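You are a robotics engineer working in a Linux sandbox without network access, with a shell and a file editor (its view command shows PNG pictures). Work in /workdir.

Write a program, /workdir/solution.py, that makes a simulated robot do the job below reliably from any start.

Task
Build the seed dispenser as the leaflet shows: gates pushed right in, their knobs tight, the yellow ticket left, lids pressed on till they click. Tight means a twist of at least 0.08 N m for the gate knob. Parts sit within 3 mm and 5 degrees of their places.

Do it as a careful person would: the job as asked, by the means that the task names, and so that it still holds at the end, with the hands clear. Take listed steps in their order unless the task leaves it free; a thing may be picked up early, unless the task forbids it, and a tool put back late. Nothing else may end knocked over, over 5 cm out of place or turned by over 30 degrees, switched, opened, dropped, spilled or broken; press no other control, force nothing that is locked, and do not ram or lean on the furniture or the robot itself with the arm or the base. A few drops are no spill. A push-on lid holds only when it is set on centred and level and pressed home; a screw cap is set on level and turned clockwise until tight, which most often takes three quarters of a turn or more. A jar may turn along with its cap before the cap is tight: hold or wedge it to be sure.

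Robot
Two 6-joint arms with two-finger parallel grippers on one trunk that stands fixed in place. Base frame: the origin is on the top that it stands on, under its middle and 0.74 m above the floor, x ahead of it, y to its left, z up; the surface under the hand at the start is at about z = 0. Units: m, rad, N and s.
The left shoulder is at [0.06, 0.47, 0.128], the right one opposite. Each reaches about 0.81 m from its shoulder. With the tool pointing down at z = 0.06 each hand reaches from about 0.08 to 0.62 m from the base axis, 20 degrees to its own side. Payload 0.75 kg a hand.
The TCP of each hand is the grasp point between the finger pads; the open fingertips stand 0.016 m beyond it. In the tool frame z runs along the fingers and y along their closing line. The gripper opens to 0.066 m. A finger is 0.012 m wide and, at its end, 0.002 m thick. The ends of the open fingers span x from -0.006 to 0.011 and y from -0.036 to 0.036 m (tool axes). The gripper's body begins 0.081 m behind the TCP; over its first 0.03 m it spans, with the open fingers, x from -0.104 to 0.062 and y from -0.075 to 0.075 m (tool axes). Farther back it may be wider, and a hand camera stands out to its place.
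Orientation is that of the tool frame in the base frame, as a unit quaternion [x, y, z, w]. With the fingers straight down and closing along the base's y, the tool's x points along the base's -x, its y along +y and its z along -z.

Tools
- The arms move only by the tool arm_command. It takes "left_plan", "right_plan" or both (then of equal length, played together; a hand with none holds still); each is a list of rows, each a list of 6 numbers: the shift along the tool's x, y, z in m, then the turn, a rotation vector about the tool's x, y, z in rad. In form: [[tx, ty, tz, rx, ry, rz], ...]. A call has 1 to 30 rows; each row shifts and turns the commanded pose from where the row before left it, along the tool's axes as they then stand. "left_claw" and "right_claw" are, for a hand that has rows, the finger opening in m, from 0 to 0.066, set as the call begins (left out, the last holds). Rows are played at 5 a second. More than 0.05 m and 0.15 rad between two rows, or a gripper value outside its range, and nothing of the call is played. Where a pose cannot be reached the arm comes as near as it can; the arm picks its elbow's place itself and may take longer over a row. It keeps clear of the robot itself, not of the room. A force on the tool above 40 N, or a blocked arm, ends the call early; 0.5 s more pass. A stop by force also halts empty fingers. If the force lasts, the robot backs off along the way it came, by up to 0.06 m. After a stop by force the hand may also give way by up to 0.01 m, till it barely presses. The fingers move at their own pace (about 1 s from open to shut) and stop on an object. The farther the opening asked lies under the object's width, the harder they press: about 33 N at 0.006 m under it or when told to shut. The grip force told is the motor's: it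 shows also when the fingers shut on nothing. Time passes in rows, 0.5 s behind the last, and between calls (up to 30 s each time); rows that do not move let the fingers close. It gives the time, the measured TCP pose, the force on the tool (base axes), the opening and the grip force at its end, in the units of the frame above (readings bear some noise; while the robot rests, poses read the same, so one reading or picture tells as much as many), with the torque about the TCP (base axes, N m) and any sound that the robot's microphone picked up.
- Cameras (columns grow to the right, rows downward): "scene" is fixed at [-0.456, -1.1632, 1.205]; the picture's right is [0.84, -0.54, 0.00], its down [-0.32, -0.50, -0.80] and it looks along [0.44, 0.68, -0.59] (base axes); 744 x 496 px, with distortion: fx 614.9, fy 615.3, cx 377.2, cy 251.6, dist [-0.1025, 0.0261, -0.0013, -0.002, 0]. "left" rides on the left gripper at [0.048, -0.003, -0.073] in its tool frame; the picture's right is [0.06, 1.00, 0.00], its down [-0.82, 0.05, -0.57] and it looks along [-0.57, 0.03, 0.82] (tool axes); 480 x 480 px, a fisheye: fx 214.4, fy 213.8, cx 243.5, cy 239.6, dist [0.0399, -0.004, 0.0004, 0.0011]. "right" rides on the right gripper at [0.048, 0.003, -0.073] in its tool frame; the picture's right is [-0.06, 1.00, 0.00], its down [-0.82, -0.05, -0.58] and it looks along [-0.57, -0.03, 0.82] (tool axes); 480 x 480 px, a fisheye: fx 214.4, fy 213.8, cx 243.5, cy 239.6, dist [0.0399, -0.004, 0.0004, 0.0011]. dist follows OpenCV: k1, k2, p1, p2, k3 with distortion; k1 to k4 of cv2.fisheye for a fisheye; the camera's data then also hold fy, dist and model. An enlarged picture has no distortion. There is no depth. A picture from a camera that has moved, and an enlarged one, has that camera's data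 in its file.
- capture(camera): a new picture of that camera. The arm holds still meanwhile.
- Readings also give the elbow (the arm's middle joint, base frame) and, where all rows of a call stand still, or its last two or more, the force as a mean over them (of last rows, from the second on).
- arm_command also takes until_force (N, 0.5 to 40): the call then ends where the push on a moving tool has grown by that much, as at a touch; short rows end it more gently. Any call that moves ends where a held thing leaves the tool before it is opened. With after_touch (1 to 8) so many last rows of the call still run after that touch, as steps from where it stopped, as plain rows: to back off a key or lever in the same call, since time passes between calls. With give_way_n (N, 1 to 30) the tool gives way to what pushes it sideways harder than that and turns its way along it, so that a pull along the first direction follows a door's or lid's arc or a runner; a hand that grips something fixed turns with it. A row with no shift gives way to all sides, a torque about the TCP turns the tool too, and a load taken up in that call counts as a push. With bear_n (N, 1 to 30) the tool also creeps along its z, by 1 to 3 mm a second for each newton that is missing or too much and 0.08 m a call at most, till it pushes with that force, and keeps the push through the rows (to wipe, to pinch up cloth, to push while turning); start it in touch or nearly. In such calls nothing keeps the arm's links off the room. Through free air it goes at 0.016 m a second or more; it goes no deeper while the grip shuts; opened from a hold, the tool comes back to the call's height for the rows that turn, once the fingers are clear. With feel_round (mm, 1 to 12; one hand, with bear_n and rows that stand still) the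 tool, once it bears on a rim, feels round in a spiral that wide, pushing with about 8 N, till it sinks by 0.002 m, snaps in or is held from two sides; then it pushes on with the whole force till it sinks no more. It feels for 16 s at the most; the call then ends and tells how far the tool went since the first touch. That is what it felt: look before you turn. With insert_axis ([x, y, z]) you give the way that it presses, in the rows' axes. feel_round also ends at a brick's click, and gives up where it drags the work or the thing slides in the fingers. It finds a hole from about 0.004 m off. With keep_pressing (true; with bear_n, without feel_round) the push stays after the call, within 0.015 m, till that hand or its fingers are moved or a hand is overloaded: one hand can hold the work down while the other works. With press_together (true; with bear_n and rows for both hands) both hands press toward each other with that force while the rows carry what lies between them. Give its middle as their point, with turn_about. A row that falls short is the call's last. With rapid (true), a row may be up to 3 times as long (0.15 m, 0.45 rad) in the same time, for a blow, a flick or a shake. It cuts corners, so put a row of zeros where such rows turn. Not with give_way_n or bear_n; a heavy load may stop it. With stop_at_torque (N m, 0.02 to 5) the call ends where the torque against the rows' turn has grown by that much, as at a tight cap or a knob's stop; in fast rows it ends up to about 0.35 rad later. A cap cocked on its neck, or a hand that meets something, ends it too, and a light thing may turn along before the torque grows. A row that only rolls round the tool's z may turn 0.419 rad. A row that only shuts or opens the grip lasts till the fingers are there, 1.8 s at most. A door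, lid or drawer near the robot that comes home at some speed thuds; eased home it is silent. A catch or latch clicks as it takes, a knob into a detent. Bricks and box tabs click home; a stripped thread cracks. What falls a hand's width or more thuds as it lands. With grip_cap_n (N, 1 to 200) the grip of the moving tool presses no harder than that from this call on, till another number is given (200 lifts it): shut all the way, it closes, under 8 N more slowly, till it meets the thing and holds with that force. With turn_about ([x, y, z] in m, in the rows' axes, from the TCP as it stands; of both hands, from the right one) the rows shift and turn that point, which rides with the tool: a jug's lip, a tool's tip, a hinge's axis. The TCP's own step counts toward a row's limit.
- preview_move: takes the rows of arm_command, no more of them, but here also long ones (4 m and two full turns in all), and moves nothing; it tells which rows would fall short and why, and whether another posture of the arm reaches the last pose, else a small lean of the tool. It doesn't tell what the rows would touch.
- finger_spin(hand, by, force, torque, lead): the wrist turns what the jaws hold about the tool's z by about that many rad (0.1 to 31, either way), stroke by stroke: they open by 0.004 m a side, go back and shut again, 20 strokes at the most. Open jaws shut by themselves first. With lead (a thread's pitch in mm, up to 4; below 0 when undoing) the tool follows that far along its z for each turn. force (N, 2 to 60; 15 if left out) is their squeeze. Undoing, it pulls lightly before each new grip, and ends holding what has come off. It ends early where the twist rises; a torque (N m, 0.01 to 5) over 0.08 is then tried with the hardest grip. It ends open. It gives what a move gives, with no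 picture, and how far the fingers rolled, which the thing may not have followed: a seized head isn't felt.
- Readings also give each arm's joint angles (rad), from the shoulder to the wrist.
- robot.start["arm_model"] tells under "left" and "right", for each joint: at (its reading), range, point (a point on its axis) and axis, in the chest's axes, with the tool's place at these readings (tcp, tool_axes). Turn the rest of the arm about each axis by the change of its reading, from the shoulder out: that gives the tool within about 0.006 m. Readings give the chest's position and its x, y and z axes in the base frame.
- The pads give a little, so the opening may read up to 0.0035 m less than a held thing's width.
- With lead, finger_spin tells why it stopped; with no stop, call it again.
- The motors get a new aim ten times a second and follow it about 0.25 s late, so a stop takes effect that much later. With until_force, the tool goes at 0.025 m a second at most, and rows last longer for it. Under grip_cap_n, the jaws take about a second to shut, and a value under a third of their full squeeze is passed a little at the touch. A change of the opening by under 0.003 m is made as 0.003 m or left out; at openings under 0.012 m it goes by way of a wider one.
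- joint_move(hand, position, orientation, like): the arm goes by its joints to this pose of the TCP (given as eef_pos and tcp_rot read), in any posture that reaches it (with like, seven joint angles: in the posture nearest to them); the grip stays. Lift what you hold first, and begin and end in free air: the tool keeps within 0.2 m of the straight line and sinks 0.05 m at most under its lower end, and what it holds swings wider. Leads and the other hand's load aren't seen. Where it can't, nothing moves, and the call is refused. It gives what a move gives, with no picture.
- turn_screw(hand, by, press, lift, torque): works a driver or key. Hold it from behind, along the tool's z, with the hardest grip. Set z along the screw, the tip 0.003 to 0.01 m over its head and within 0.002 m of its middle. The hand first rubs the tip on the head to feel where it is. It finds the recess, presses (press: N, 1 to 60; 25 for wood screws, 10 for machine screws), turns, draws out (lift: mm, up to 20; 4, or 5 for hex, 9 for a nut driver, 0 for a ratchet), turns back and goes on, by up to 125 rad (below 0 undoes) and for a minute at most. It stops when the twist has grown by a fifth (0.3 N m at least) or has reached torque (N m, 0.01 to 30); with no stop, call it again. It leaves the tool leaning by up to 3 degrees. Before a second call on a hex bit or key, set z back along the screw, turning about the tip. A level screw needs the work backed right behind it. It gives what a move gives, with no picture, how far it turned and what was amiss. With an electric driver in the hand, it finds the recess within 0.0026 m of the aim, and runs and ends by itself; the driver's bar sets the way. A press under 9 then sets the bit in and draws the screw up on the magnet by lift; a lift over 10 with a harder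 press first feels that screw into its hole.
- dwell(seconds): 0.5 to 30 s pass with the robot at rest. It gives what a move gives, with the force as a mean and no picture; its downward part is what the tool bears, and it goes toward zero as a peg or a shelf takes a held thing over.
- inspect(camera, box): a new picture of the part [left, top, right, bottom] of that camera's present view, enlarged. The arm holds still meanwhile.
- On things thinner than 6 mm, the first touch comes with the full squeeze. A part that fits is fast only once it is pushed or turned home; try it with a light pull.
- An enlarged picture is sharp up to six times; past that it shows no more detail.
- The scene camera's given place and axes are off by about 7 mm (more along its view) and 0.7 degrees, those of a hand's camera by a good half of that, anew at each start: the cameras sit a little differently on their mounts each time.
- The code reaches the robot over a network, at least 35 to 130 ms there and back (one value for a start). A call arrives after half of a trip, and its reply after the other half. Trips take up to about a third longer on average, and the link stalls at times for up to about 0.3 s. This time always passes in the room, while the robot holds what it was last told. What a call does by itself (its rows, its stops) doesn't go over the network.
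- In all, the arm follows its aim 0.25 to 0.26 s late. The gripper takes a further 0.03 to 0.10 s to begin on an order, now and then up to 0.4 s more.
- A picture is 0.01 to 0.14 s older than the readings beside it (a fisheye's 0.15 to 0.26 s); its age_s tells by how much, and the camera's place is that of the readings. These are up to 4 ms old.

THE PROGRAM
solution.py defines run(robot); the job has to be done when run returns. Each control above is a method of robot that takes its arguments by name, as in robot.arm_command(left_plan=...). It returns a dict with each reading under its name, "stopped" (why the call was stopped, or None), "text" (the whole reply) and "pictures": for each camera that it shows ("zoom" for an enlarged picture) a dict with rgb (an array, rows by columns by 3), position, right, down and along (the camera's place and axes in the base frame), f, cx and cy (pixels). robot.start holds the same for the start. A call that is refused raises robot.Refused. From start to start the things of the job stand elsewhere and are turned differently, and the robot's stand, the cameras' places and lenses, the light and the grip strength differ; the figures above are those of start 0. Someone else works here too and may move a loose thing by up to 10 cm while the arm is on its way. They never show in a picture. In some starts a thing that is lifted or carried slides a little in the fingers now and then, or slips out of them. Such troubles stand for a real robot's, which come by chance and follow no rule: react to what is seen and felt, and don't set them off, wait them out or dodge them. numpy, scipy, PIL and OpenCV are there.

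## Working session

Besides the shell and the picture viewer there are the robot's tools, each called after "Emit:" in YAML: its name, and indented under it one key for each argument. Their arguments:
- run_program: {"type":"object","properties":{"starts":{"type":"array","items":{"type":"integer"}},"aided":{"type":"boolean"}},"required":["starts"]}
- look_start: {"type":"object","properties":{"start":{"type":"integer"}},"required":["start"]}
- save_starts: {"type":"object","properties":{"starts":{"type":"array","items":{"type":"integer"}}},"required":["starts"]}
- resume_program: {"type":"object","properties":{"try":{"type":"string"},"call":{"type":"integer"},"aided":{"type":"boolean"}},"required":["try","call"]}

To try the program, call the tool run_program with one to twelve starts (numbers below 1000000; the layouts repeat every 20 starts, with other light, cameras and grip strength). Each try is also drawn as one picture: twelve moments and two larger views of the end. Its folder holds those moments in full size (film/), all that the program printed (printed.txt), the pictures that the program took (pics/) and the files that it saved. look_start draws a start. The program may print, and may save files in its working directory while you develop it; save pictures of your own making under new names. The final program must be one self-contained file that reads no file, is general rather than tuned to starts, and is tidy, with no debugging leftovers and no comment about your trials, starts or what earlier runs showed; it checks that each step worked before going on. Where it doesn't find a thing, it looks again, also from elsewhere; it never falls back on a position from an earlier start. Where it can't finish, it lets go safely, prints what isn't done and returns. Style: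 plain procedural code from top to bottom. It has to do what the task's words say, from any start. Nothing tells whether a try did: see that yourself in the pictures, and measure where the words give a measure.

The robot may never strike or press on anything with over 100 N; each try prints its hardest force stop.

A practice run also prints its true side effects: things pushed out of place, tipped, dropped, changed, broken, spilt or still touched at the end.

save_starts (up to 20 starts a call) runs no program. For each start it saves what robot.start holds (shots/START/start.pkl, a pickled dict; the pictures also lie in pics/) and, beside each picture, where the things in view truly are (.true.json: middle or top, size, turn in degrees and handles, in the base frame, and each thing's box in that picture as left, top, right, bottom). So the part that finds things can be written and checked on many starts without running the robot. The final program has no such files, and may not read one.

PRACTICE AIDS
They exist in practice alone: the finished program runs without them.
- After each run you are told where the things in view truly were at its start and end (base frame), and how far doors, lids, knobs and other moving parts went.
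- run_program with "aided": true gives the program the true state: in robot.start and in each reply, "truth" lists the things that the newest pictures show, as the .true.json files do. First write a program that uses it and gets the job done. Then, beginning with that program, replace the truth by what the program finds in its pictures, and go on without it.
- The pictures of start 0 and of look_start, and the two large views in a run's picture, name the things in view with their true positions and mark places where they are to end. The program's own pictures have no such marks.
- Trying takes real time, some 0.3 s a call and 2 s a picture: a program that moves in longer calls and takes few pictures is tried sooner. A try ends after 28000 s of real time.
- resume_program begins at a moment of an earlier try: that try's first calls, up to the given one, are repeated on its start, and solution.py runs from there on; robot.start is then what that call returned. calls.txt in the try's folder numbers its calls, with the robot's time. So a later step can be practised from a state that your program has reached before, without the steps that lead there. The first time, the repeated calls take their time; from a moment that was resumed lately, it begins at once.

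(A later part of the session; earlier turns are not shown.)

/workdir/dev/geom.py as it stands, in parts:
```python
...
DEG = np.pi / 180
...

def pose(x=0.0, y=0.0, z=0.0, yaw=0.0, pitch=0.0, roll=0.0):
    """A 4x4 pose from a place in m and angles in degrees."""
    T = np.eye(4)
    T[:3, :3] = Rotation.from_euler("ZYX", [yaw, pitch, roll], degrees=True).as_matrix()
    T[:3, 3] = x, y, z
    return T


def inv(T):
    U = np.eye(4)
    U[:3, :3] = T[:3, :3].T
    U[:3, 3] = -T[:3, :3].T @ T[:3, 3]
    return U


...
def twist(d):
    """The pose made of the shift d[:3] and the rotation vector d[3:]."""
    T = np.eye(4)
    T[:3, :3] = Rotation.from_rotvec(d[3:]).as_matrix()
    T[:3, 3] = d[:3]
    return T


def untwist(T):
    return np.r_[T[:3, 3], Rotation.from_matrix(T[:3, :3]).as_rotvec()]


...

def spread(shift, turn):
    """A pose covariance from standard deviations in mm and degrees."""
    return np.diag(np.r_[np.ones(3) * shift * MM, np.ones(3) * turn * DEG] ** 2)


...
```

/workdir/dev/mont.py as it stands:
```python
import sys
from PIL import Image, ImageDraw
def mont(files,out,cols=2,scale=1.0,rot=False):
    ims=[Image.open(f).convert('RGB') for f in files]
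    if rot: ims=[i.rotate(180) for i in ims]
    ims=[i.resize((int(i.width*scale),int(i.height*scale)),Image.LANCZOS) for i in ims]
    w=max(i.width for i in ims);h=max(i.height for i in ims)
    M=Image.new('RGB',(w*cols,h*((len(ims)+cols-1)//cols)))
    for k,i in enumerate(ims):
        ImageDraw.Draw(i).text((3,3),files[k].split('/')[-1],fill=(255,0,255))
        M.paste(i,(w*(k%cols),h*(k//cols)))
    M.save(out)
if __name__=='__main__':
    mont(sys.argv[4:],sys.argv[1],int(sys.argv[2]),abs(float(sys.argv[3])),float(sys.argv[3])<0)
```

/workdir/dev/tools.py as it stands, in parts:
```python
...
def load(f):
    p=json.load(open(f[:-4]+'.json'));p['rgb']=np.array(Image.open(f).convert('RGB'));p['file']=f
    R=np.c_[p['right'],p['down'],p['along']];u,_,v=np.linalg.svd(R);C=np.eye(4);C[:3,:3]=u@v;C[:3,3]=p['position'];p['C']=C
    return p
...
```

View /tmp/a.png

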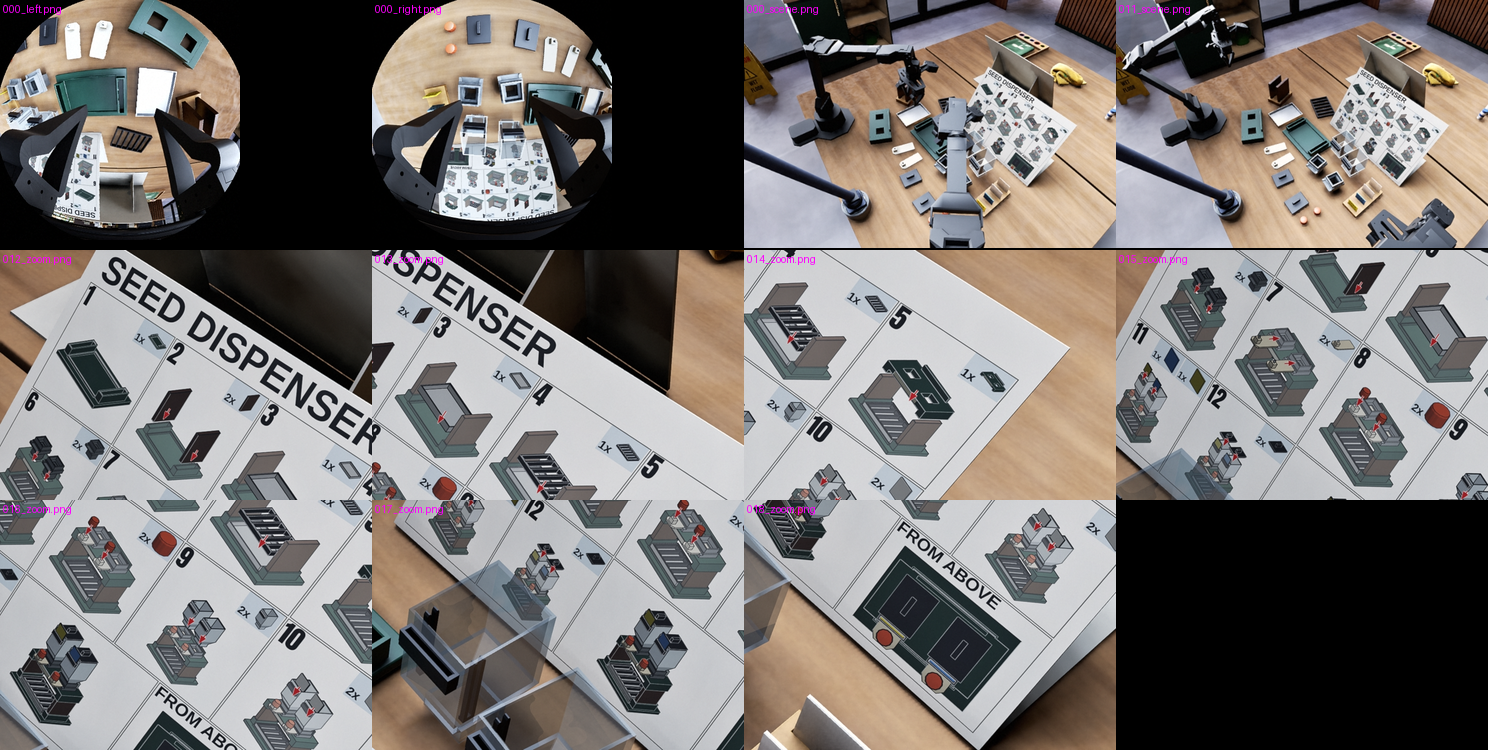

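View /tmp/b.png

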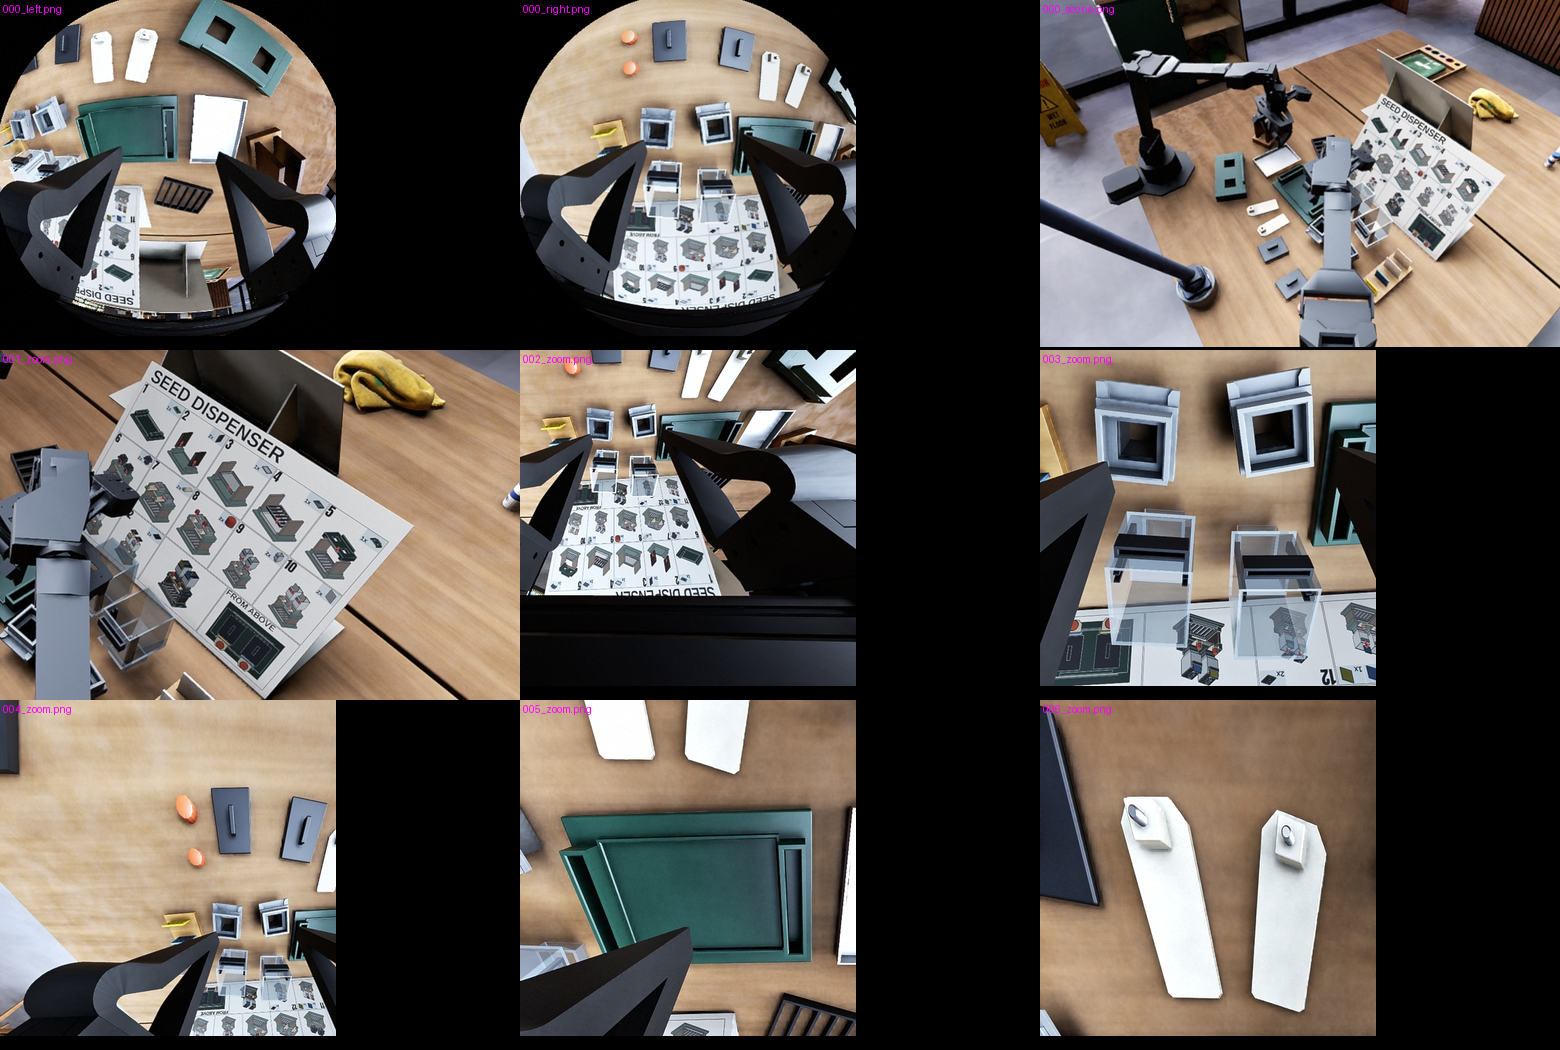

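```bash
cd /workdir; python -c "
import pickle
log,st=pickle.load(open('runs/006_start1/log.pkl','rb'))
r=log[3]['r'];print({k:v for k,v in r.items() if k not in('pictures',)})
print({k:v for k,v in log[3]['p'].items() if k!='rgb'})
s=pickle.load(open('shots/1/start.pkl','rb'));print(s.keys());print({k:v for k,v in s['pictures']['left'].items() if k!='rgb'});print({k:v for k,v in s['pictures']['scene'].items() if k!='rgb'})
"; ls runs/007_start1/pics/*.png | tail -13 | tr '\n' ' '; python dev/mont.py /tmp/a.png 4 -1 $(ls runs/007_start1/pics/*.png | tail -4)
```

```text
{'stopped': None, 'text': "clock: 10.7\nleft_eef_pos: [0.3072, 0.1043, 0.2344]\nleft_tcp_rot: [-0.07, 0.991, 0.058, 0.1]\nleft_force: [-2.7, 3.4, -2.6]\nleft_moment: [-0.04, -0.06, -0.02]\nleft_opening: 0.066\nleft_gripper_force: 0.0\nleft_joint angles: [1.079, 0.3, 0.0, 1.164, -0.23, 1.698, 1.192]\nleft_elbow: [0.129, 0.342, 0.397]\nright_eef_pos: [0.2497, -0.45, 0.2598]\nright_tcp_rot: [0.0, 1.0, 0.006, 0.001]\nright_force: [2.8, 0.4, 1.1]\nright_moment: [-0.04, -0.12, -0.03]\nright_opening: 0.066\nright_gripper_force: 0.1\nright_joint angles: [0.091, -0.552, 0.0, 1.972, 0.012, 1.719, 0.091]\nright_elbow: [-0.046, -0.48, 0.4148]\nleft joints allow a turn about the tool's z of: [4.189, -1.745]\nchest position: [-0.0002, 0.0002, 0.1279]\nchest axes: [[1.0, 0.0, 0.0], [0.0, 1.0, 0.0], [0.0, 0.0, 1.0]]", 'clock': 10.7, 'left_eef_pos': [0.3072, 0.1043, 0.2344], 'left_tcp_rot': [-0.07, 0.991, 0.058, 0.1], 'left_force': [-2.7, 3.4, -2.6], 'left_moment': [-0.04, -0.06, -0.02], 'left_opening': 0.066, 'left_gripper_force': 0.0, 'left_joint angles': [1.079, 0.3, 0.0, 1.164, -0.23, 1.698, 1.192], 'left_elbow': [0.129, 0.342, 0.397], 'right_eef_pos': [0.2497, -0.45, 0.2598], 'right_tcp_rot': [0.0, 1.0, 0.006, 0.001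], 'right_force': [2.8, 0.4, 1.1], 'right_moment': [-0.04, -0.12, -0.03], 'right_opening': 0.066, 'right_gripper_force': 0.1, 'right_joint angles': [0.091, -0.552, 0.0, 1.972, 0.012, 1.719, 0.091], 'right_elbow': [-0.046, -0.48, 0.4148], "left joints allow a turn about the tool's z of": [4.189, -1.745], 'chest position': [-0.0002, 0.0002, 0.1279], 'chest axes': [[1.0, 0.0, 0.0], [0.0, 1.0, 0.0], [0.0, 0.0, 1.0]]}
{'position': array([0.2489, 0.0868, 0.2955]), 'right': array([-0.2079,  0.9741,  0.0893]), 'down': array([0.6773, 0.0776, 0.7316]), 'along': array([ 0.7057,  0.2126, -0.6759]), 'f': 285.8, 'cx': 249.3, 'cy': 435.4, 'age_s': 0.192}
dict_keys(['stopped', 'text', 'clock', 'left_eef_pos', 'left_tcp_rot', 'left_force', 'left_moment', 'left_opening', 'left_gripper_force', 'left_joint angles', 'left_elbow', 'right_eef_pos', 'right_tcp_rot', 'right_force', 'right_moment', 'right_opening', 'right_gripper_force', 'right_joint angles', 'right_elbow', 'chest position', 'chest axes', 'pictures', 'arm_model'])
{'position': array([0.3244, 0.1901, 0.2866]), 'right': array([-0.0542,  0.9984,  0.0125]), 'down': array([0.8239, 0.0377, 0.5655]), 'along': array([ 0.5641,  0.0411, -0.8247]), 'f': 214.4, 'cx': 243.5, 'cy': 239.6, 'fy': 213.8, 'dist': array([ 0.0399, -0.004 ,  0.0004,  0.0011]), 'model': 'fisheye', 'age_s': 0.187}
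{'position': array([ 0.0485, -0.4168,  0.8305]), 'right': array([ 0.8235, -0.5674,  0.    ]), 'down': array([-0.4321, -0.6271, -0.6482]), 'along': array([ 0.3677,  0.5337, -0.7615]), 'f': 463.5, 'cx': 377.2, 'cy': 251.6, 'fy': 463.8, 'dist': array([-0.1025,  0.0261, -0.0013, -0.002 ,  0.    ]), 'model': 'radial', 'age_s': 0.043}
runs/007_start1/pics/090_zoom.png runs/007_start1/pics/096_zoom.png runs/007_start1/pics/098_right.png runs/007_start1/pics/102_zoom.png runs/007_start1/pics/104_right.png runs/007_start1/pics/107_zoom.png runs/007_start1/pics/109_right.png runs/007_start1/pics/113_zoom.png runs/007_start1/pics/115_right.png runs/007_start1/pics/121_zoom.png runs/007_start1/pics/125_zoom.png runs/007_start1/pics/128_zoom.png runs/007_start1/pics/132_zoom.png 
```

View /tmp/a.png

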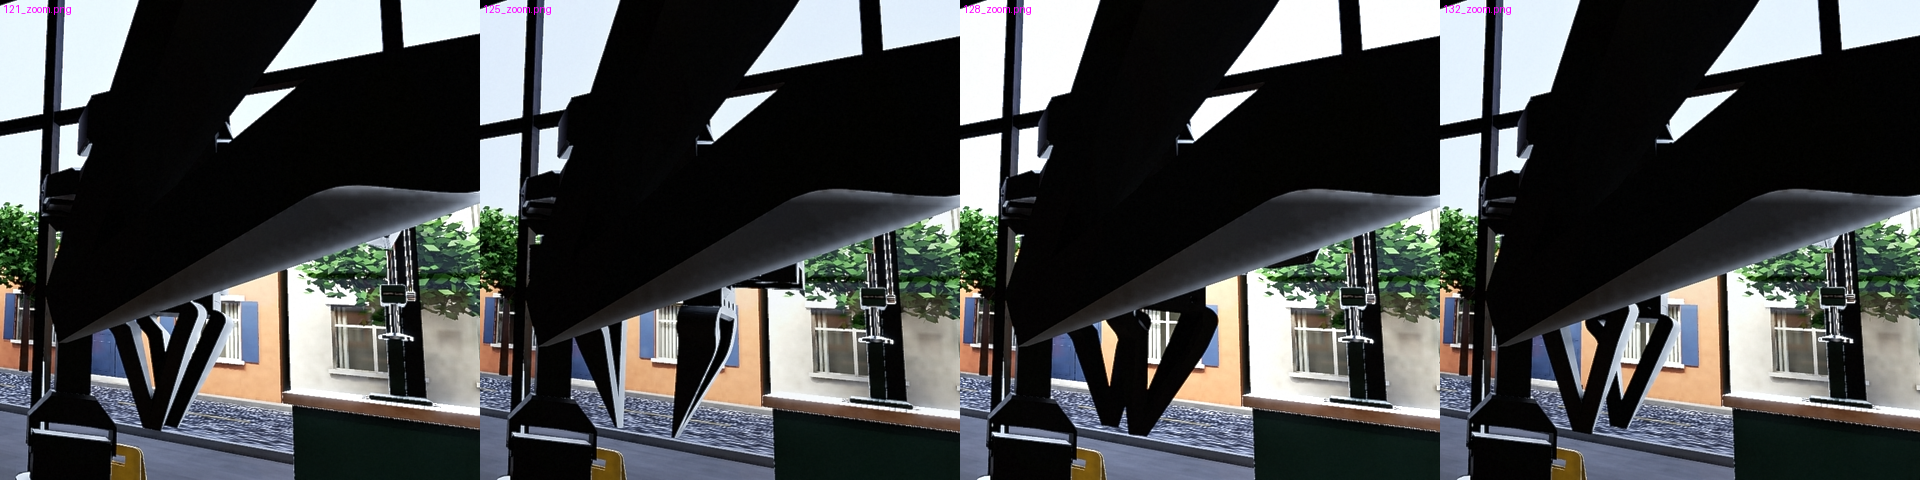

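```bash
mkdir -p /workdir/src; cd /workdir/src; python - <<'E'
s=open('../dev/geom.py').read()
s=s.replace('''    T[:3, :3] = Rotation.from_euler("ZYX", [yaw, pitch, roll], degrees=True).as_matrix()
''','''    T[:3, :3] = turn([0, 0, yaw * DEG]) @ turn([0, pitch * DEG, 0]) @ turn([roll * DEG, 0, 0])
''')
s=s.replace('''def pose(x=0.0''','''def turn(vector):
    return cv2.Rodrigues(np.array(vector, float))[0]


def pose(x=0.0''')
s=s.replace("Rotation.from_rotvec(d[3:]).as_matrix()","turn(d[3:])")
s=s.replace('''    return np.r_[T[:3, 3], Rotation.from_matrix(T[:3, :3]).as_rotvec()]
''','''    sine = 0.5 * np.array([T[2, 1] - T[1, 2], T[0, 2] - T[2, 0], T[1, 0] - T[0, 1]])
    angle = np.arctan2(np.linalg.norm(sine), 0.5 * (np.trace(T[:3, :3]) - 1))
    vector = sine / np.sinc(angle / np.pi) if angle < 3 else Rotation.from_matrix(T[:3, :3]).as_rotvec()
    return np.concatenate([T[:3, 3], vector])
''')
s=s.replace("def spread(shift, turn):","def spread(shift, angle):").replace("np.ones(3) * turn * DEG","np.ones(3) * angle * DEG")
open('a_geom.py','w').write(s)
E
cat > c_kin.py <<'E'
# ---------------------------------------------------------------- the arms' kinematics

HANDS = ("left", "right")
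SHOULDER = {"left": np.array([0.06, 0.47, 0.128]), "right": np.array([0.06, -0.47, 0.128])}
MIRROR = {"left": np.array([-1, 1, 1, -1, 1, -1]), "right": np.ones(6)}
UPPER_ARM, FOREARM, WRIST = np.array([0.05955, 0, 0.3]), 0.3, 0.1997
LINKS = np.array([[0, 0, 0], [0, 0, 0], UPPER_ARM, [0, 0, FOREARM], [0, 0, 0], [0, 0, 0]])
AXES = np.eye(3)[[2, 1, 1, 2, 1, 2]]
LOWEST = np.array([-2.95, -1.75, 0.45, -2.95, -1.75, -2.95])
HIGHEST = np.array([2.95, 1.17, 2.9, 2.95, 2.14, 2.95])


def arm_frames(hand, q):
    """The tool's pose at the joint angles q, and the place and axis of each joint."""
    R, at = np.eye(3), SHOULDER[hand]
    places, axes = [], []
    for link, axis, sign, angle in zip(LINKS, AXES, MIRROR[hand], q):
        at = at + R @ link
        places.append(at)
        axes.append(R @ axis * sign)
        R = R @ turn(axis * sign * angle)
    T = np.eye(4)
    T[:3, :3], T[:3, 3] = R, at + WRIST * R[:, 2]
    return T, np.array(places), np.array(axes)


def tool_at(hand, q):
    return arm_frames(hand, q)[0]


def jacobian(hand, q):
    """How the tool moves (base axes) with each joint."""
    T, places, axes = arm_frames(hand, q)
    return np.vstack([np.cross(axes, T[:3, 3] - places).T, axes.T])


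def joints_for(hand, T):
    """The joint angles that put the tool at T with the wrist bent down, or None if there are none."""
    x, y, z = T[:3, 3] - WRIST * T[:3, 2] - SHOULDER[hand]
    upper, lean = np.linalg.norm(UPPER_ARM), np.arctan2(UPPER_ARM[0], UPPER_ARM[2])
    cosine = (x * x + y * y + z * z - upper ** 2 - FOREARM ** 2) / (2 * upper * FOREARM)
    if abs(cosine) > 1:
        return None
    bend, waist = np.arccos(cosine), np.arctan2(y, x)
    shoulder = np.arctan2(np.hypot(x, y), z) - np.arctan2(FOREARM * np.sin(bend), upper + FOREARM * cosine) - lean
    M = (turn([0, 0, waist]) @ turn([0, shoulder + bend + lean, 0])).T @ T[:3, :3]
    q = MIRROR[hand] * [waist, shoulder, bend + lean, np.arctan2(M[1, 2], M[0, 2]), np.arccos(M[2, 2].clip(-1, 1)),
                        np.arctan2(M[2, 1], -M[2, 0])]
    return q if (q > LOWEST).all() and (q < HIGHEST).all() and q[4] > 0.25 else None


def read_joints(reply, hand):
    """The joint angles of a reply, refined by its finer reading of the tool's place."""
    q = np.array(reply[hand + "_joint angles"])[[0, 1, 3, 4, 5, 6]]
    J = jacobian(hand, q)[:3]
    miss = reply[hand + "_eef_pos"] - tool_at(hand, q)[:3, 3]
    return q + J.T @ np.linalg.solve(J @ J.T + 0.01 * np.eye(3), miss)


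def camera_pose(picture):
    u, _, v = np.linalg.svd(np.c_[picture["right"], picture["down"], picture["along"]])
    C = np.eye(4)
    C[:3, :3], C[:3, 3] = u @ v, picture["position"]
    return C


def pointing(x, y, z, yaw=0.0, tilt=0.0):
    """A tool pose with the fingers down, closing along y and the camera in front, turned by yaw and
    then tilted about the closing line so that the fingers point away from the camera's side."""
    return pose(x, y, z, yaw, 180 - tilt)
E
cat > /workdir/dev/exp1.py <<'E'
import pickle
np.set_printoptions(precision=2,suppress=True,linewidth=200)
S={};LOG=[]
def rows_q(h,qa,qb,k=1):
    n=int(np.ceil(max(np.abs(qb-qa).max()/0.1,np.linalg.norm(untwist(inv(tool_at(h,qa))@tool_at(h,qb))[3:])/.1,np.linalg.norm(tool_at(h,qa)[:3,3]-tool_at(h,qb)[:3,3])/.035,k)))
    P=[tool_at(h,qa+(qb-qa)*i/n) for i in range(n+1)]
    return [untwist(inv(a)@b).tolist() for a,b in zip(P,P[1:])]
def goq(h,q,tag='',still=0,**k):
    rr=rows_q(h,S[h],q)+[[0]*6]*still
    for i in range(0,len(rr),30): r=S['robot'].arm_command(**{h+'_plan':rr[i:i+30]},**k)
    S[h]=q.copy();S['r']=r;LOG.append(dict(h=h,cmd=q.copy(),r=r,tag=tag))
    if r['stopped']: print('STOP',tag,r['text'])
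    return r
def go(h,T,tag='',**k):
    q=joints_for(h,T)
    if q is None: print('no ik',tag);return None
    return goq(h,q,tag,**k)
def shot(h,box=(110,60,380,300)):
    LOG[-1]['p']=S['robot'].inspect(camera=h,box=list(box))['pictures']['zoom']
def show(tag,r,h='left'): print(tag,r['clock'],r[h+'_eef_pos'],r[h+'_force'],r[h+'_moment'],r['stopped'])
def run(robot):
    S['robot']=robot;rng=np.random.default_rng(0)
    for h in HANDS: S[h]=read_joints(robot.start,h)
    go('right',pointing(.3,-.4,.26))
    h='left'
    for T in (pointing(.40,.12,.16,0,15),pointing(.38,.10,.30,0,35)):
        q0=joints_for(h,T);goq(h,q0,'home',still=3);shot(h)
        for a in list(np.arange(1,9)*.25)+list(2-np.arange(1,17)*.25)+list(-2+np.arange(1,9)*.25):
            goq(h,q0+a*DEG*np.array([1,-1,1,1,1,1]),'tri')
        for j in range(6):
            for s in(1,-1):
                goq(h,q0+s*4*DEG*np.eye(6)[j],'out');goq(h,q0,'j%d%+d'%(j,s),still=3);shot(h)
    for i in range(24):
        T=pointing(rng.uniform(.28,.45),rng.uniform(0,.3),rng.uniform(.17,.3),rng.uniform(-90,20),rng.uniform(0,30))
        if go(h,T,'rand',still=3): shot(h,(70,40,420,330))
    # outside views of the left gripper
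    go('right',pointing(.25,-.2,.3,90,60));go('right',pointing(.25,-.13,.27,90,75))
    for yaw,claw in((0,.066),(0,.004),(-90,.066),(-90,.004)):
        go('left',pointing(.25,.2,.2,yaw),'ext',left_claw=claw,still=6);shot('right',(150,90,330,270))
    go('right',pointing(.25,-.2,.3,90,60));go('right',pointing(.3,-.4,.26))
    # touching the foot's floor
    go(h,pointing(.42,.105,.2),left_claw=0.0);show('above',go(h,pointing(.42,.105,.05),still=3))
    show('touch',robot.arm_command(left_plan=[[0,0,.004,0,0,0]]*10,until_force=5))
    show('still',robot.arm_command(left_plan=[[0]*6]*4))
    for i in range(5): show('press2',robot.arm_command(left_plan=[[0,0,.002,0,0,0]]))
    for i in range(6): show('side2',robot.arm_command(left_plan=[[0,.002,0,0,0,0]]))
    for i in range(8): show('up3',robot.arm_command(left_plan=[[0,0,-.003,0,0,0]]))
    show('up20',robot.arm_command(left_plan=[[0,0,-.01,0,0,0]]*2))
    r=robot.arm_command(left_plan=[[0,0,.004,0,0,0]]*14,until_force=15);show('touch15',r);print(r['text'])
    show('still',robot.arm_command(left_plan=[[0]*6]*4))
    show('up20',robot.arm_command(left_plan=[[0,0,-.01,0,0,0]]*2))
    r=robot.arm_command(left_plan=[[0]*6]*15,bear_n=6);show('bear',r);print(r['text'][:300])
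    show('still',robot.arm_command(left_plan=[[0]*6]*4))
    show('up20',robot.arm_command(left_plan=[[0,0,-.01,0,0,0]]*2))
    pickle.dump(LOG,open('log.pkl','wb'))
E
cat a_geom.py c_kin.py ../dev/exp1.py > ../solution.py; cd ..; python -c "
from solution import *
q=np.array([.855,-.077,1.386,0.1,1.847,.852]);print(joints_for('left',tool_at('left',q)),tool_at('left',q)[:3,3]);print(pointing(0,0,0,0,30))"
```

```text
[ 0.86 -0.08  1.39  0.1   1.85  0.85] [0.26 0.21 0.31]
[[-0.87  0.    0.5   0.  ]
 [ 0.    1.    0.    0.  ]
 [-0.5   0.   -0.87  0.  ]
 [ 0.    0.    0.    1.  ]]
```

Emit:
run_program:
  starts: [1]

```text
start 1: the program ran to its end; ended at 237 s after 223 calls; force stops 0; side effects: none; picture: runs/008_start1/film.png
truly, at the start (base frame, m): dispenser foot middle [0.421, 0.105, 0.018], turned -88.0 degrees; bin bracket middle [0.247, 0.308, 0.024], turned -114.0 degrees; spill pan middle [0.415, 0.282, 0.009], turned 0.0 degrees; spill grid middle [0.6, 0.226, 0.007], turned -109.0 degrees; side panel middle [0.451, 0.434, 0.062], turned -67.0 degrees; spout housing middle [0.361, -0.05, 0.032], turned -80.0 degrees; slide gate middle [0.273, 0.138, 0.014], turned -105.0 degrees; seed hopper middle [0.489, -0.049, 0.058], turned -91.0 degrees; hopper pane middle [0.449, -0.253, 0.037], turned -86.0 degrees; chia price ticket middle [0.37, -0.258, 0.029], turned -86.0 degrees; side panel middle [0.469, 0.39, 0.062], turned -67.0 degrees; spout housing middle [0.367, -0.147, 0.032], turned -98.0 degrees; slide gate middle [0.268, 0.064, 0.014], turned -90.0 degrees; seed hopper middle [0.469, -0.141, 0.058], turned -96.0 degrees; hopper pane middle [0.489, -0.25, 0.037], turned -86.0 degrees; flax price ticket middle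 [0.41, -0.256, 0.029], turned -86.0 degrees
truly, at the end (base frame, m): dispenser foot middle [0.421, 0.105, 0.018], turned -88.0 degrees; bin bracket middle [0.247, 0.308, 0.024], turned -114.0 degrees; spill pan middle [0.415, 0.282, 0.009], turned 0.0 degrees; spill grid middle [0.6, 0.226, 0.007], turned -109.0 degrees; side panel middle [0.451, 0.434, 0.062], turned -67.0 degrees; spout housing middle [0.361, -0.05, 0.032], turned -80.0 degrees; slide gate middle [0.273, 0.138, 0.014], turned -105.0 degrees; seed hopper middle [0.489, -0.049, 0.058], turned -91.0 degrees; hopper pane middle [0.449, -0.253, 0.037], turned -86.0 degrees; chia price ticket middle [0.37, -0.258, 0.029], turned -86.0 degrees; side panel middle [0.469, 0.39, 0.062], turned -67.0 degrees; spout housing middle [0.367, -0.147, 0.032], turned -98.0 degrees; slide gate middle [0.268, 0.064, 0.014], turned -90.0 degrees; seed hopper middle [0.469, -0.141, 0.058], turned -96.0 degrees; hopper pane middle [0.489, -0.25, 0.037], turned -86.0 degrees; flax price ticket middle [0.41, -0.256, 0.029], turned -86.0 degrees
e
up3 220.1 [0.4182, 0.1086, 0.027] [3.3, -5.2, 5.7] [-0.14, -0.08, 0.06] None
up3 220.9 [0.4177, 0.1112, 0.0268] [1.8, -3.5, 1.7] [-0.24, -0.13, 0.02] None
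up3 221.6 [0.4177, 0.1135, 0.0269] [2.2, -1.7, 0.3] [-0.12, -0.04, 0.0] None
up3 222.4 [0.4178, 0.1167, 0.0269] [-0.6, 0.1, -1.5] [-0.1, -0.02, 0.02] None
up3 223.1 [0.4168, 0.1174, 0.0272] [1.0, -0.7, -2.1] [-0.1, -0.04, 0.0] None
up3 223.9 [0.4161, 0.1181, 0.0278] [-0.4, 0.1, -3.2] [-0.08, -0.04, 0.05] None
up3 224.6 [0.4157, 0.1187, 0.0289] [0.7, -1.4, -3.3] [-0.13, -0.02, -0.03] None
up20 225.6 [0.4161, 0.1182, 0.048] [0.3, -0.1, -3.0] [-0.1, -0.04, 0.03] None
touch15 228.8 [0.4196, 0.1153, 0.0269] [-1.4, 0.9, 0.0] [-0.11, -0.06, -0.01] stopped in row 13 (left hand): the force on the tool changed by as much as was asked; the commanded pose now lies on the row's line, as far along as the tool got
clock: 228.8
left_eef_pos: [0.4196, 0.1153, 0.0269]
left_tcp_rot: [-0.001, 1.0, -0.002, 0.003]
left_force: [-1.4, 0.9, 0.0]
left_moment: [-0.11, -0.06, -0.01]
left_opening: 0.0
left_gripper_force: 25.5
left_joint angles: [0.778, 0.628, 0.0, 1.316, -0.002, 1.192, 0.78]
left_elbow: [0.22, 0.3119, 0.3361]
right_eef_pos: [0.2976, -0.4005, 0.259]
right_tcp_rot: [-0.002, 1.0, 0.009, 0.001]
right_force: [-1.3, -0.1, -0.1]
right_moment: [-0.03, -0.01, 0.02]
right_opening: 0.066
right_gripper_force: 0.1
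right_joint angles: [0.271, -0.368, 0.0, 1.841, 0.017, 1.663, 0.269]
right_elbow: [0.01, -0.484, 0.4291]
left joints allow a turn about the tool's z of: [3.84, -2.269]
chest position: [-0.0002, 0.0002, 0.1279]
chest axes: [[1.0, 0.0, 0.0], [0.0, 1.0, 0.0], [0.0, 0.0, 1.0]]
stopped in row 13 (left hand): the force on the tool changed by as much as was asked; the commanded pose now lies on the row's line, as far along as the tool got
still 230.1 [0.4195, 0.1155, 0.0268] [3.6, -4.0, 1.9] [0.01, 0.09, -0.02] None
up20 231.1 [0.4163, 0.1187, 0.0351] [-0.3, -0.4, -3.4] [-0.1, -0.07, -0.03] None
bear 234.6 [0.4202, 0.1148, 0.0268] [-2.0, 1.8, 6.5] [-0.01, 0.01, -0.03] None
clock: 234.6
left_eef_pos: [0.4202, 0.1148, 0.0268]
left_tcp_rot: [0.0, 1.0, -0.004, 0.004]
left_force: [-2.0, 1.8, 6.5]
left_mean force: [0.25, -0.31, 4.38]
left_moment: [-0.01, 0.01, -0.03]
left_opening: 0.0
left_gripper_force: 25.7
left_joint angles: [0.778, 0.627, 0.0, 1.318, -0.002, 1.187, 0.77
still 236.0 [0.4202, 0.1148, 0.0269] [-2.1, 1.5, 6.1] [0.04, 0.0, -0.05] None
up20 236.9 [0.4159, 0.1189, 0.0292] [0.2, 0.1, -3.2] [-0.11, -0.05, -0.01] None
```

```bash
cd /workdir; head -22 runs/008_start1/printed.txt | cut -c1-220; cat dev/t1.py dev/pfit.py | head -20; cat > dev/u1.py <<'E'
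import sys;sys.path.insert(0,'/workdir/dev')
exec(open('/workdir/src/a_geom.py').read()+open('/workdir/src/c_kin.py').read())
import pickle,matplotlib
E
python -c "import matplotlib; print(matplotlib.__version__)"; cat > dev/u1.py <<'E'
exec(open('/workdir/src/a_geom.py').read()+open('/workdir/src/c_kin.py').read())
import pickle
np.set_printoptions(precision=2,suppress=True,linewidth=200)
L=pickle.load(open('/workdir/runs/008_start1/log.pkl','rb'))
k=0
for l in L:
    if l['tag'] in('home','tri') and k<34:
        h=l['h'];q=read_joints(l['r'],h);k+=1
        if l['tag']=='home': q0=l['cmd']
        tau=jacobian(h,q).T@np.r_[l['r'][h+'_force'],l['r'][h+'_moment']]
        print('%5.2f'%((l['cmd']-q0)[0]/DEG),'e',(l['cmd']-q)/DEG,'tau',tau)
E
python dev/u1.py; python dev/mont.py /tmp/a.png 4 -1 $(ls runs/008_start1/pics/*.png | tail -4)
```

```text
no ik rand
no ik rand
no ik rand
no ik rand
above 206.5 [0.4205, 0.104, 0.055] [-1.0, 1.3, 1.4] [-0.01, 0.05, 0.03] None
touch 209.0 [0.4203, 0.1039, 0.0269] [-1.0, 1.5, -0.6] [-0.09, -0.05, 0.04] stopped in row 9 (left hand): the force on the tool changed by as much as was asked; the commanded pose now lies on the row's line, as far along
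still 210.3 [0.4201, 0.1044, 0.0269] [0.9, -1.3, 1.4] [-0.08, -0.05, 0.03] None
press2 211.1 [0.4201, 0.1044, 0.0269] [-0.3, -0.1, 1.2] [-0.05, 0.03, 0.05] None
press2 211.8 [0.4201, 0.1044, 0.0269] [0.6, -0.2, 3.9] [0.06, 0.1, 0.02] None
press2 212.6 [0.4201, 0.1044, 0.0269] [0.1, 1.3, 6.8] [0.08, 0.21, -0.02] None
press2 213.3 [0.4201, 0.1044, 0.0269] [-0.3, 1.7, 9.4] [0.15, 0.21, -0.01] None
press2 214.1 [0.4206, 0.1039, 0.0269] [-1.6, 2.0, 13.4] [0.16, 0.3, -0.05] None
side2 214.8 [0.4206, 0.1038, 0.0269] [0.2, 0.8, 12.3] [0.14, 0.24, 0.0] None
side2 215.6 [0.4205, 0.1039, 0.0269] [2.1, -2.7, 10.6] [0.09, 0.15, 0.0] None
side2 216.3 [0.4205, 0.1039, 0.0269] [3.0, -4.8, 10.3] [0.11, 0.14, 0.03] None
side2 217.1 [0.4205, 0.1039, 0.027] [4.4, -6.8, 9.0] [0.09, 0.13, 0.04] None
side2 217.8 [0.4203, 0.105, 0.027] [5.8, -8.4, 9.5] [0.06, 0.11, 0.06] None
side2 218.6 [0.4195, 0.1062, 0.0269] [6.2, -8.6, 9.0] [0.02, 0.14, 0.04] None
up3 219.4 [0.4193, 0.1067, 0.0269] [5.1, -6.4, 7.0] [-0.08, -0.07, 0.02] None
up3 220.1 [0.4182, 0.1086, 0.027] [3.3, -5.2, 5.7] [-0.14, -0.08, 0.06] None
up3 220.9 [0.4177, 0.1112, 0.0268] [1.8, -3.5, 1.7] [-0.24, -0.13, 0.02] None
up3 221.6 [0.4177, 0.1135, 0.0269] [2.2, -1.7, 0.3] [-0.12, -0.04, 0.0] None
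from tools import *; from models0 import *
D='/workdir/runs/005_start1/pics/'
def tp(x,y,yaw,z=0,dx=0): return pose(x,y,z,yaw+90)@pose(dx)
W=dict(foot=tp(.421,.105,-88),bracket=tp(.247,.308,-114),pan=tp(.415,.282,0),grid=tp(.6,.226,-109),gate=tp(.268,.064,-90),spout=tp(.361,-.05,-80,0,.005),hopper=tp(.469,-.141,-96,0,.0035),rack=tp(.43,-.254,-86),prack=tp(.46,.412,-67))
if __name__=='__main__':
    p=load(D+'015_zoom.png');print([back(p,uv,.01) for uv in[(215,398),(411,267),(513,403),(66,79),(335,119),(131,214)]])
    p=load(D+'016_zoom.png');print([back(p,uv,.02) for uv in[(417,280),(258,390)]])
    ims=[]
    for n,k in[('foot',6),('bracket',7),('gate',11),('spout',12),('hopper',13),('rack',14)]:
        p=load(D+'%03d_zoom.png'%k);ims.append(overlay(p,[(model(n,spacing=1),inv(p['C'])@W[n])],1.5))
    sheet(ims,'/tmp/a.png')
from tools import *; from models0 import *; from edge import *
import pickle
def pfit(name,obs,fixed=(),iters=((3,2),(2,1.5),(2,1),(1.2,1),(1,.7),(.8,.5),(.7,.5),(.7,.3)),save=True):
    par=dict(PAR[name]);keys=[k for k in par if k not in fixed]
    for width,damp in iters:
        m=model(name,par,1.5);src=m['source']
        def pts(pp):
            s,c=solids(name,pp);ev=[np.array(x,float)*MM for x in s+c]
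            return np.array([ev[k][i]*(1-t)+ev[k][j]*t for k,i,j,t in src])
 0.00 e [-0.04  0.48  0.1   0.07 -0.3   0.21] tau [-0.02 -0.64 -0.1   0.03  0.27 -0.01]
 0.25 e [ 0.03  0.25  0.07  0.22 -0.06  0.17] tau [-0.23 -0.84 -0.85 -0.21 -0.26  0.  ]
 0.50 e [ 0.07 -0.01  0.13  0.29  0.22  0.25] tau [ 0.37 -0.36 -0.7   0.03 -0.44 -0.  ]
 0.75 e [-0.   -0.23  0.33  0.41  0.08 -0.13] tau [-0.18 -0.37 -1.28 -0.25 -0.9   0.  ]
 1.00 e [ 0.03 -0.51  0.55  0.37 -0.04  0.06] tau [ 0.04 -0.74 -1.74 -0.18 -1.1   0.  ]
 1.25 e [-0.05 -0.73  0.2   0.33  0.23 -0.09] tau [ 0.14 -0.06 -1.93 -0.1  -1.53  0.03]
 1.50 e [ 0.05 -0.98  0.16  0.26  0.47  0.05] tau [-0.09  0.47 -1.48 -0.19 -1.45 -0.04]
 1.75 e [-0.09 -0.95  0.15  0.41  0.13  0.01] tau [ 0.47  0.32 -0.82  0.1  -0.85 -0.02]
 2.00 e [ 0.11 -1.19  0.45  0.18  0.01  0.26] tau [ 0.15  0.05 -1.46 -0.08 -1.24 -0.02]
 1.75 e [-0.15 -0.9   0.13 -0.08 -0.2   0.01] tau [-0.1   0.41 -0.6  -0.04 -0.61 -0.01]
 1.50 e [-0.17 -0.64 -0.11  0.18 -0.11 -0.07] tau [ 0.43  0.4  -0.24  0.18 -0.35 -0.02]
 1.25 e [-0.09 -0.32 -0.32 -0.04 -0.36 -0.09] tau [ 0.05  0.8   1.32  0.15  0.7  -0.  ]
 1.00 e [-0.25 -0.11 -0.27  0.26 -0.22 -0.28] tau [-0.07  0.19  0.57  0.04  0.43  0.05]
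 0.75 e [-0.15  0.13 -0.34  0.28 -0.29 -0.19] tau [-0.49  0.5   1.32 -0.03  0.87  0.02]
 0.50 e [-0.24  0.34 -0.27  0.28 -0.14 -0.27] tau [-0.28  0.28  1.15 -0.01  0.76  0.02]
 0.25 e [-0.21  0.44 -0.48  0.02 -0.18 -0.23] tau [-0.59  0.63  1.79 -0.01  1.2   0.01]
 0.00 e [-0.16  0.4  -0.39 -0.05 -0.42 -0.36] tau [-0.56  0.42  1.61 -0.    1.15  0.01]
-0.25 e [-0.2   0.38 -0.26 -0.19 -0.57  0.07] tau [-0.04  0.36  1.8   0.19  1.33  0.02]
-0.50 e [-0.15  0.45 -0.42 -0.15 -0.04 -0.06] tau [-0.04  0.18  1.14  0.15  0.89  0.01]
-0.75 e [-0.07  0.37 -0.47 -0.2  -0.14 -0.14] tau [-0.14 -0.01  1.42  0.15  1.21  0.05]
-1.00 e [-0.04  0.32 -0.32  0.11 -0.3  -0.05] tau [-0.35  0.58  1.64  0.11  1.1   0.04]
-1.25 e [-0.17  0.1   0.07 -0.08 -0.61 -0.3 ] tau [ 0.42 -0.06  1.56  0.28  1.22  0.01]
-1.50 e [-0.17  0.33 -0.17 -0.11 -0.44  0.14] tau [-0.26 -0.18  0.87  0.03  0.87  0.02]
-1.75 e [-0.14  0.38 -0.35 -0.22 -0.31  0.01] tau [0.07 0.25 1.23 0.19 0.94 0.01]
-2.00 e [-0.04  0.28 -0.28 -0.33 -0.5  -0.07] tau [-0.07  0.89  2.11  0.32  1.34  0.05]
-1.75 e [ 0.08  0.04 -0.02  0.03 -0.14  0.06] tau [-0.07 -0.07 -0.19 -0.02 -0.01  0.01]
-1.50 e [ 0.23 -0.2   0.23  0.06  0.11  0.26] tau [ 0.11 -0.31 -0.54 -0.04 -0.38 -0.  ]
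-1.25 e [-0.   -0.45  0.18  0.3   0.35 -0.01] tau [ 0.23 -0.29 -1.11 -0.11 -0.78 -0.03]
-1.00 e [-0.01 -0.68  0.14  0.36  0.36  0.01] tau [ 0.19 -0.09 -1.13 -0.13 -0.93 -0.05]
-0.75 e [ 0.01 -0.93  0.31  0.4  -0.03  0.2 ] tau [ 0.33  0.56 -0.32  0.03 -0.59 -0.  ]
-0.50 e [ 0.23 -1.13  0.33  0.08  0.2   0.45] tau [ 0.19 -0.42 -2.05 -0.18 -1.45 -0.01]
-0.25 e [-0.01 -1.13  0.27  0.33 -0.09 -0.1 ] tau [-0.03  0.3  -0.95 -0.14 -0.95 -0.  ]
 0.00 e [ 0.19 -1.27  0.42  0.05  0.11  0.15] tau [ 0.11  0.37 -1.43 -0.11 -1.38  0.01]
 0.00 e [-0.33 -0.92 -0.6   0.12  0.04 -0.3 ] tau [ 0.01  0.98  0.71  0.23  0.01 -0.03]Traceback (most recent call last):
  File "<string>", line 1, in <module>
    import matplotlib; print(matplotlib.__version__)
    ^^^^^^^^^^^^^^^^^
ModuleNotFoundError: No module named 'matplotlib'
```

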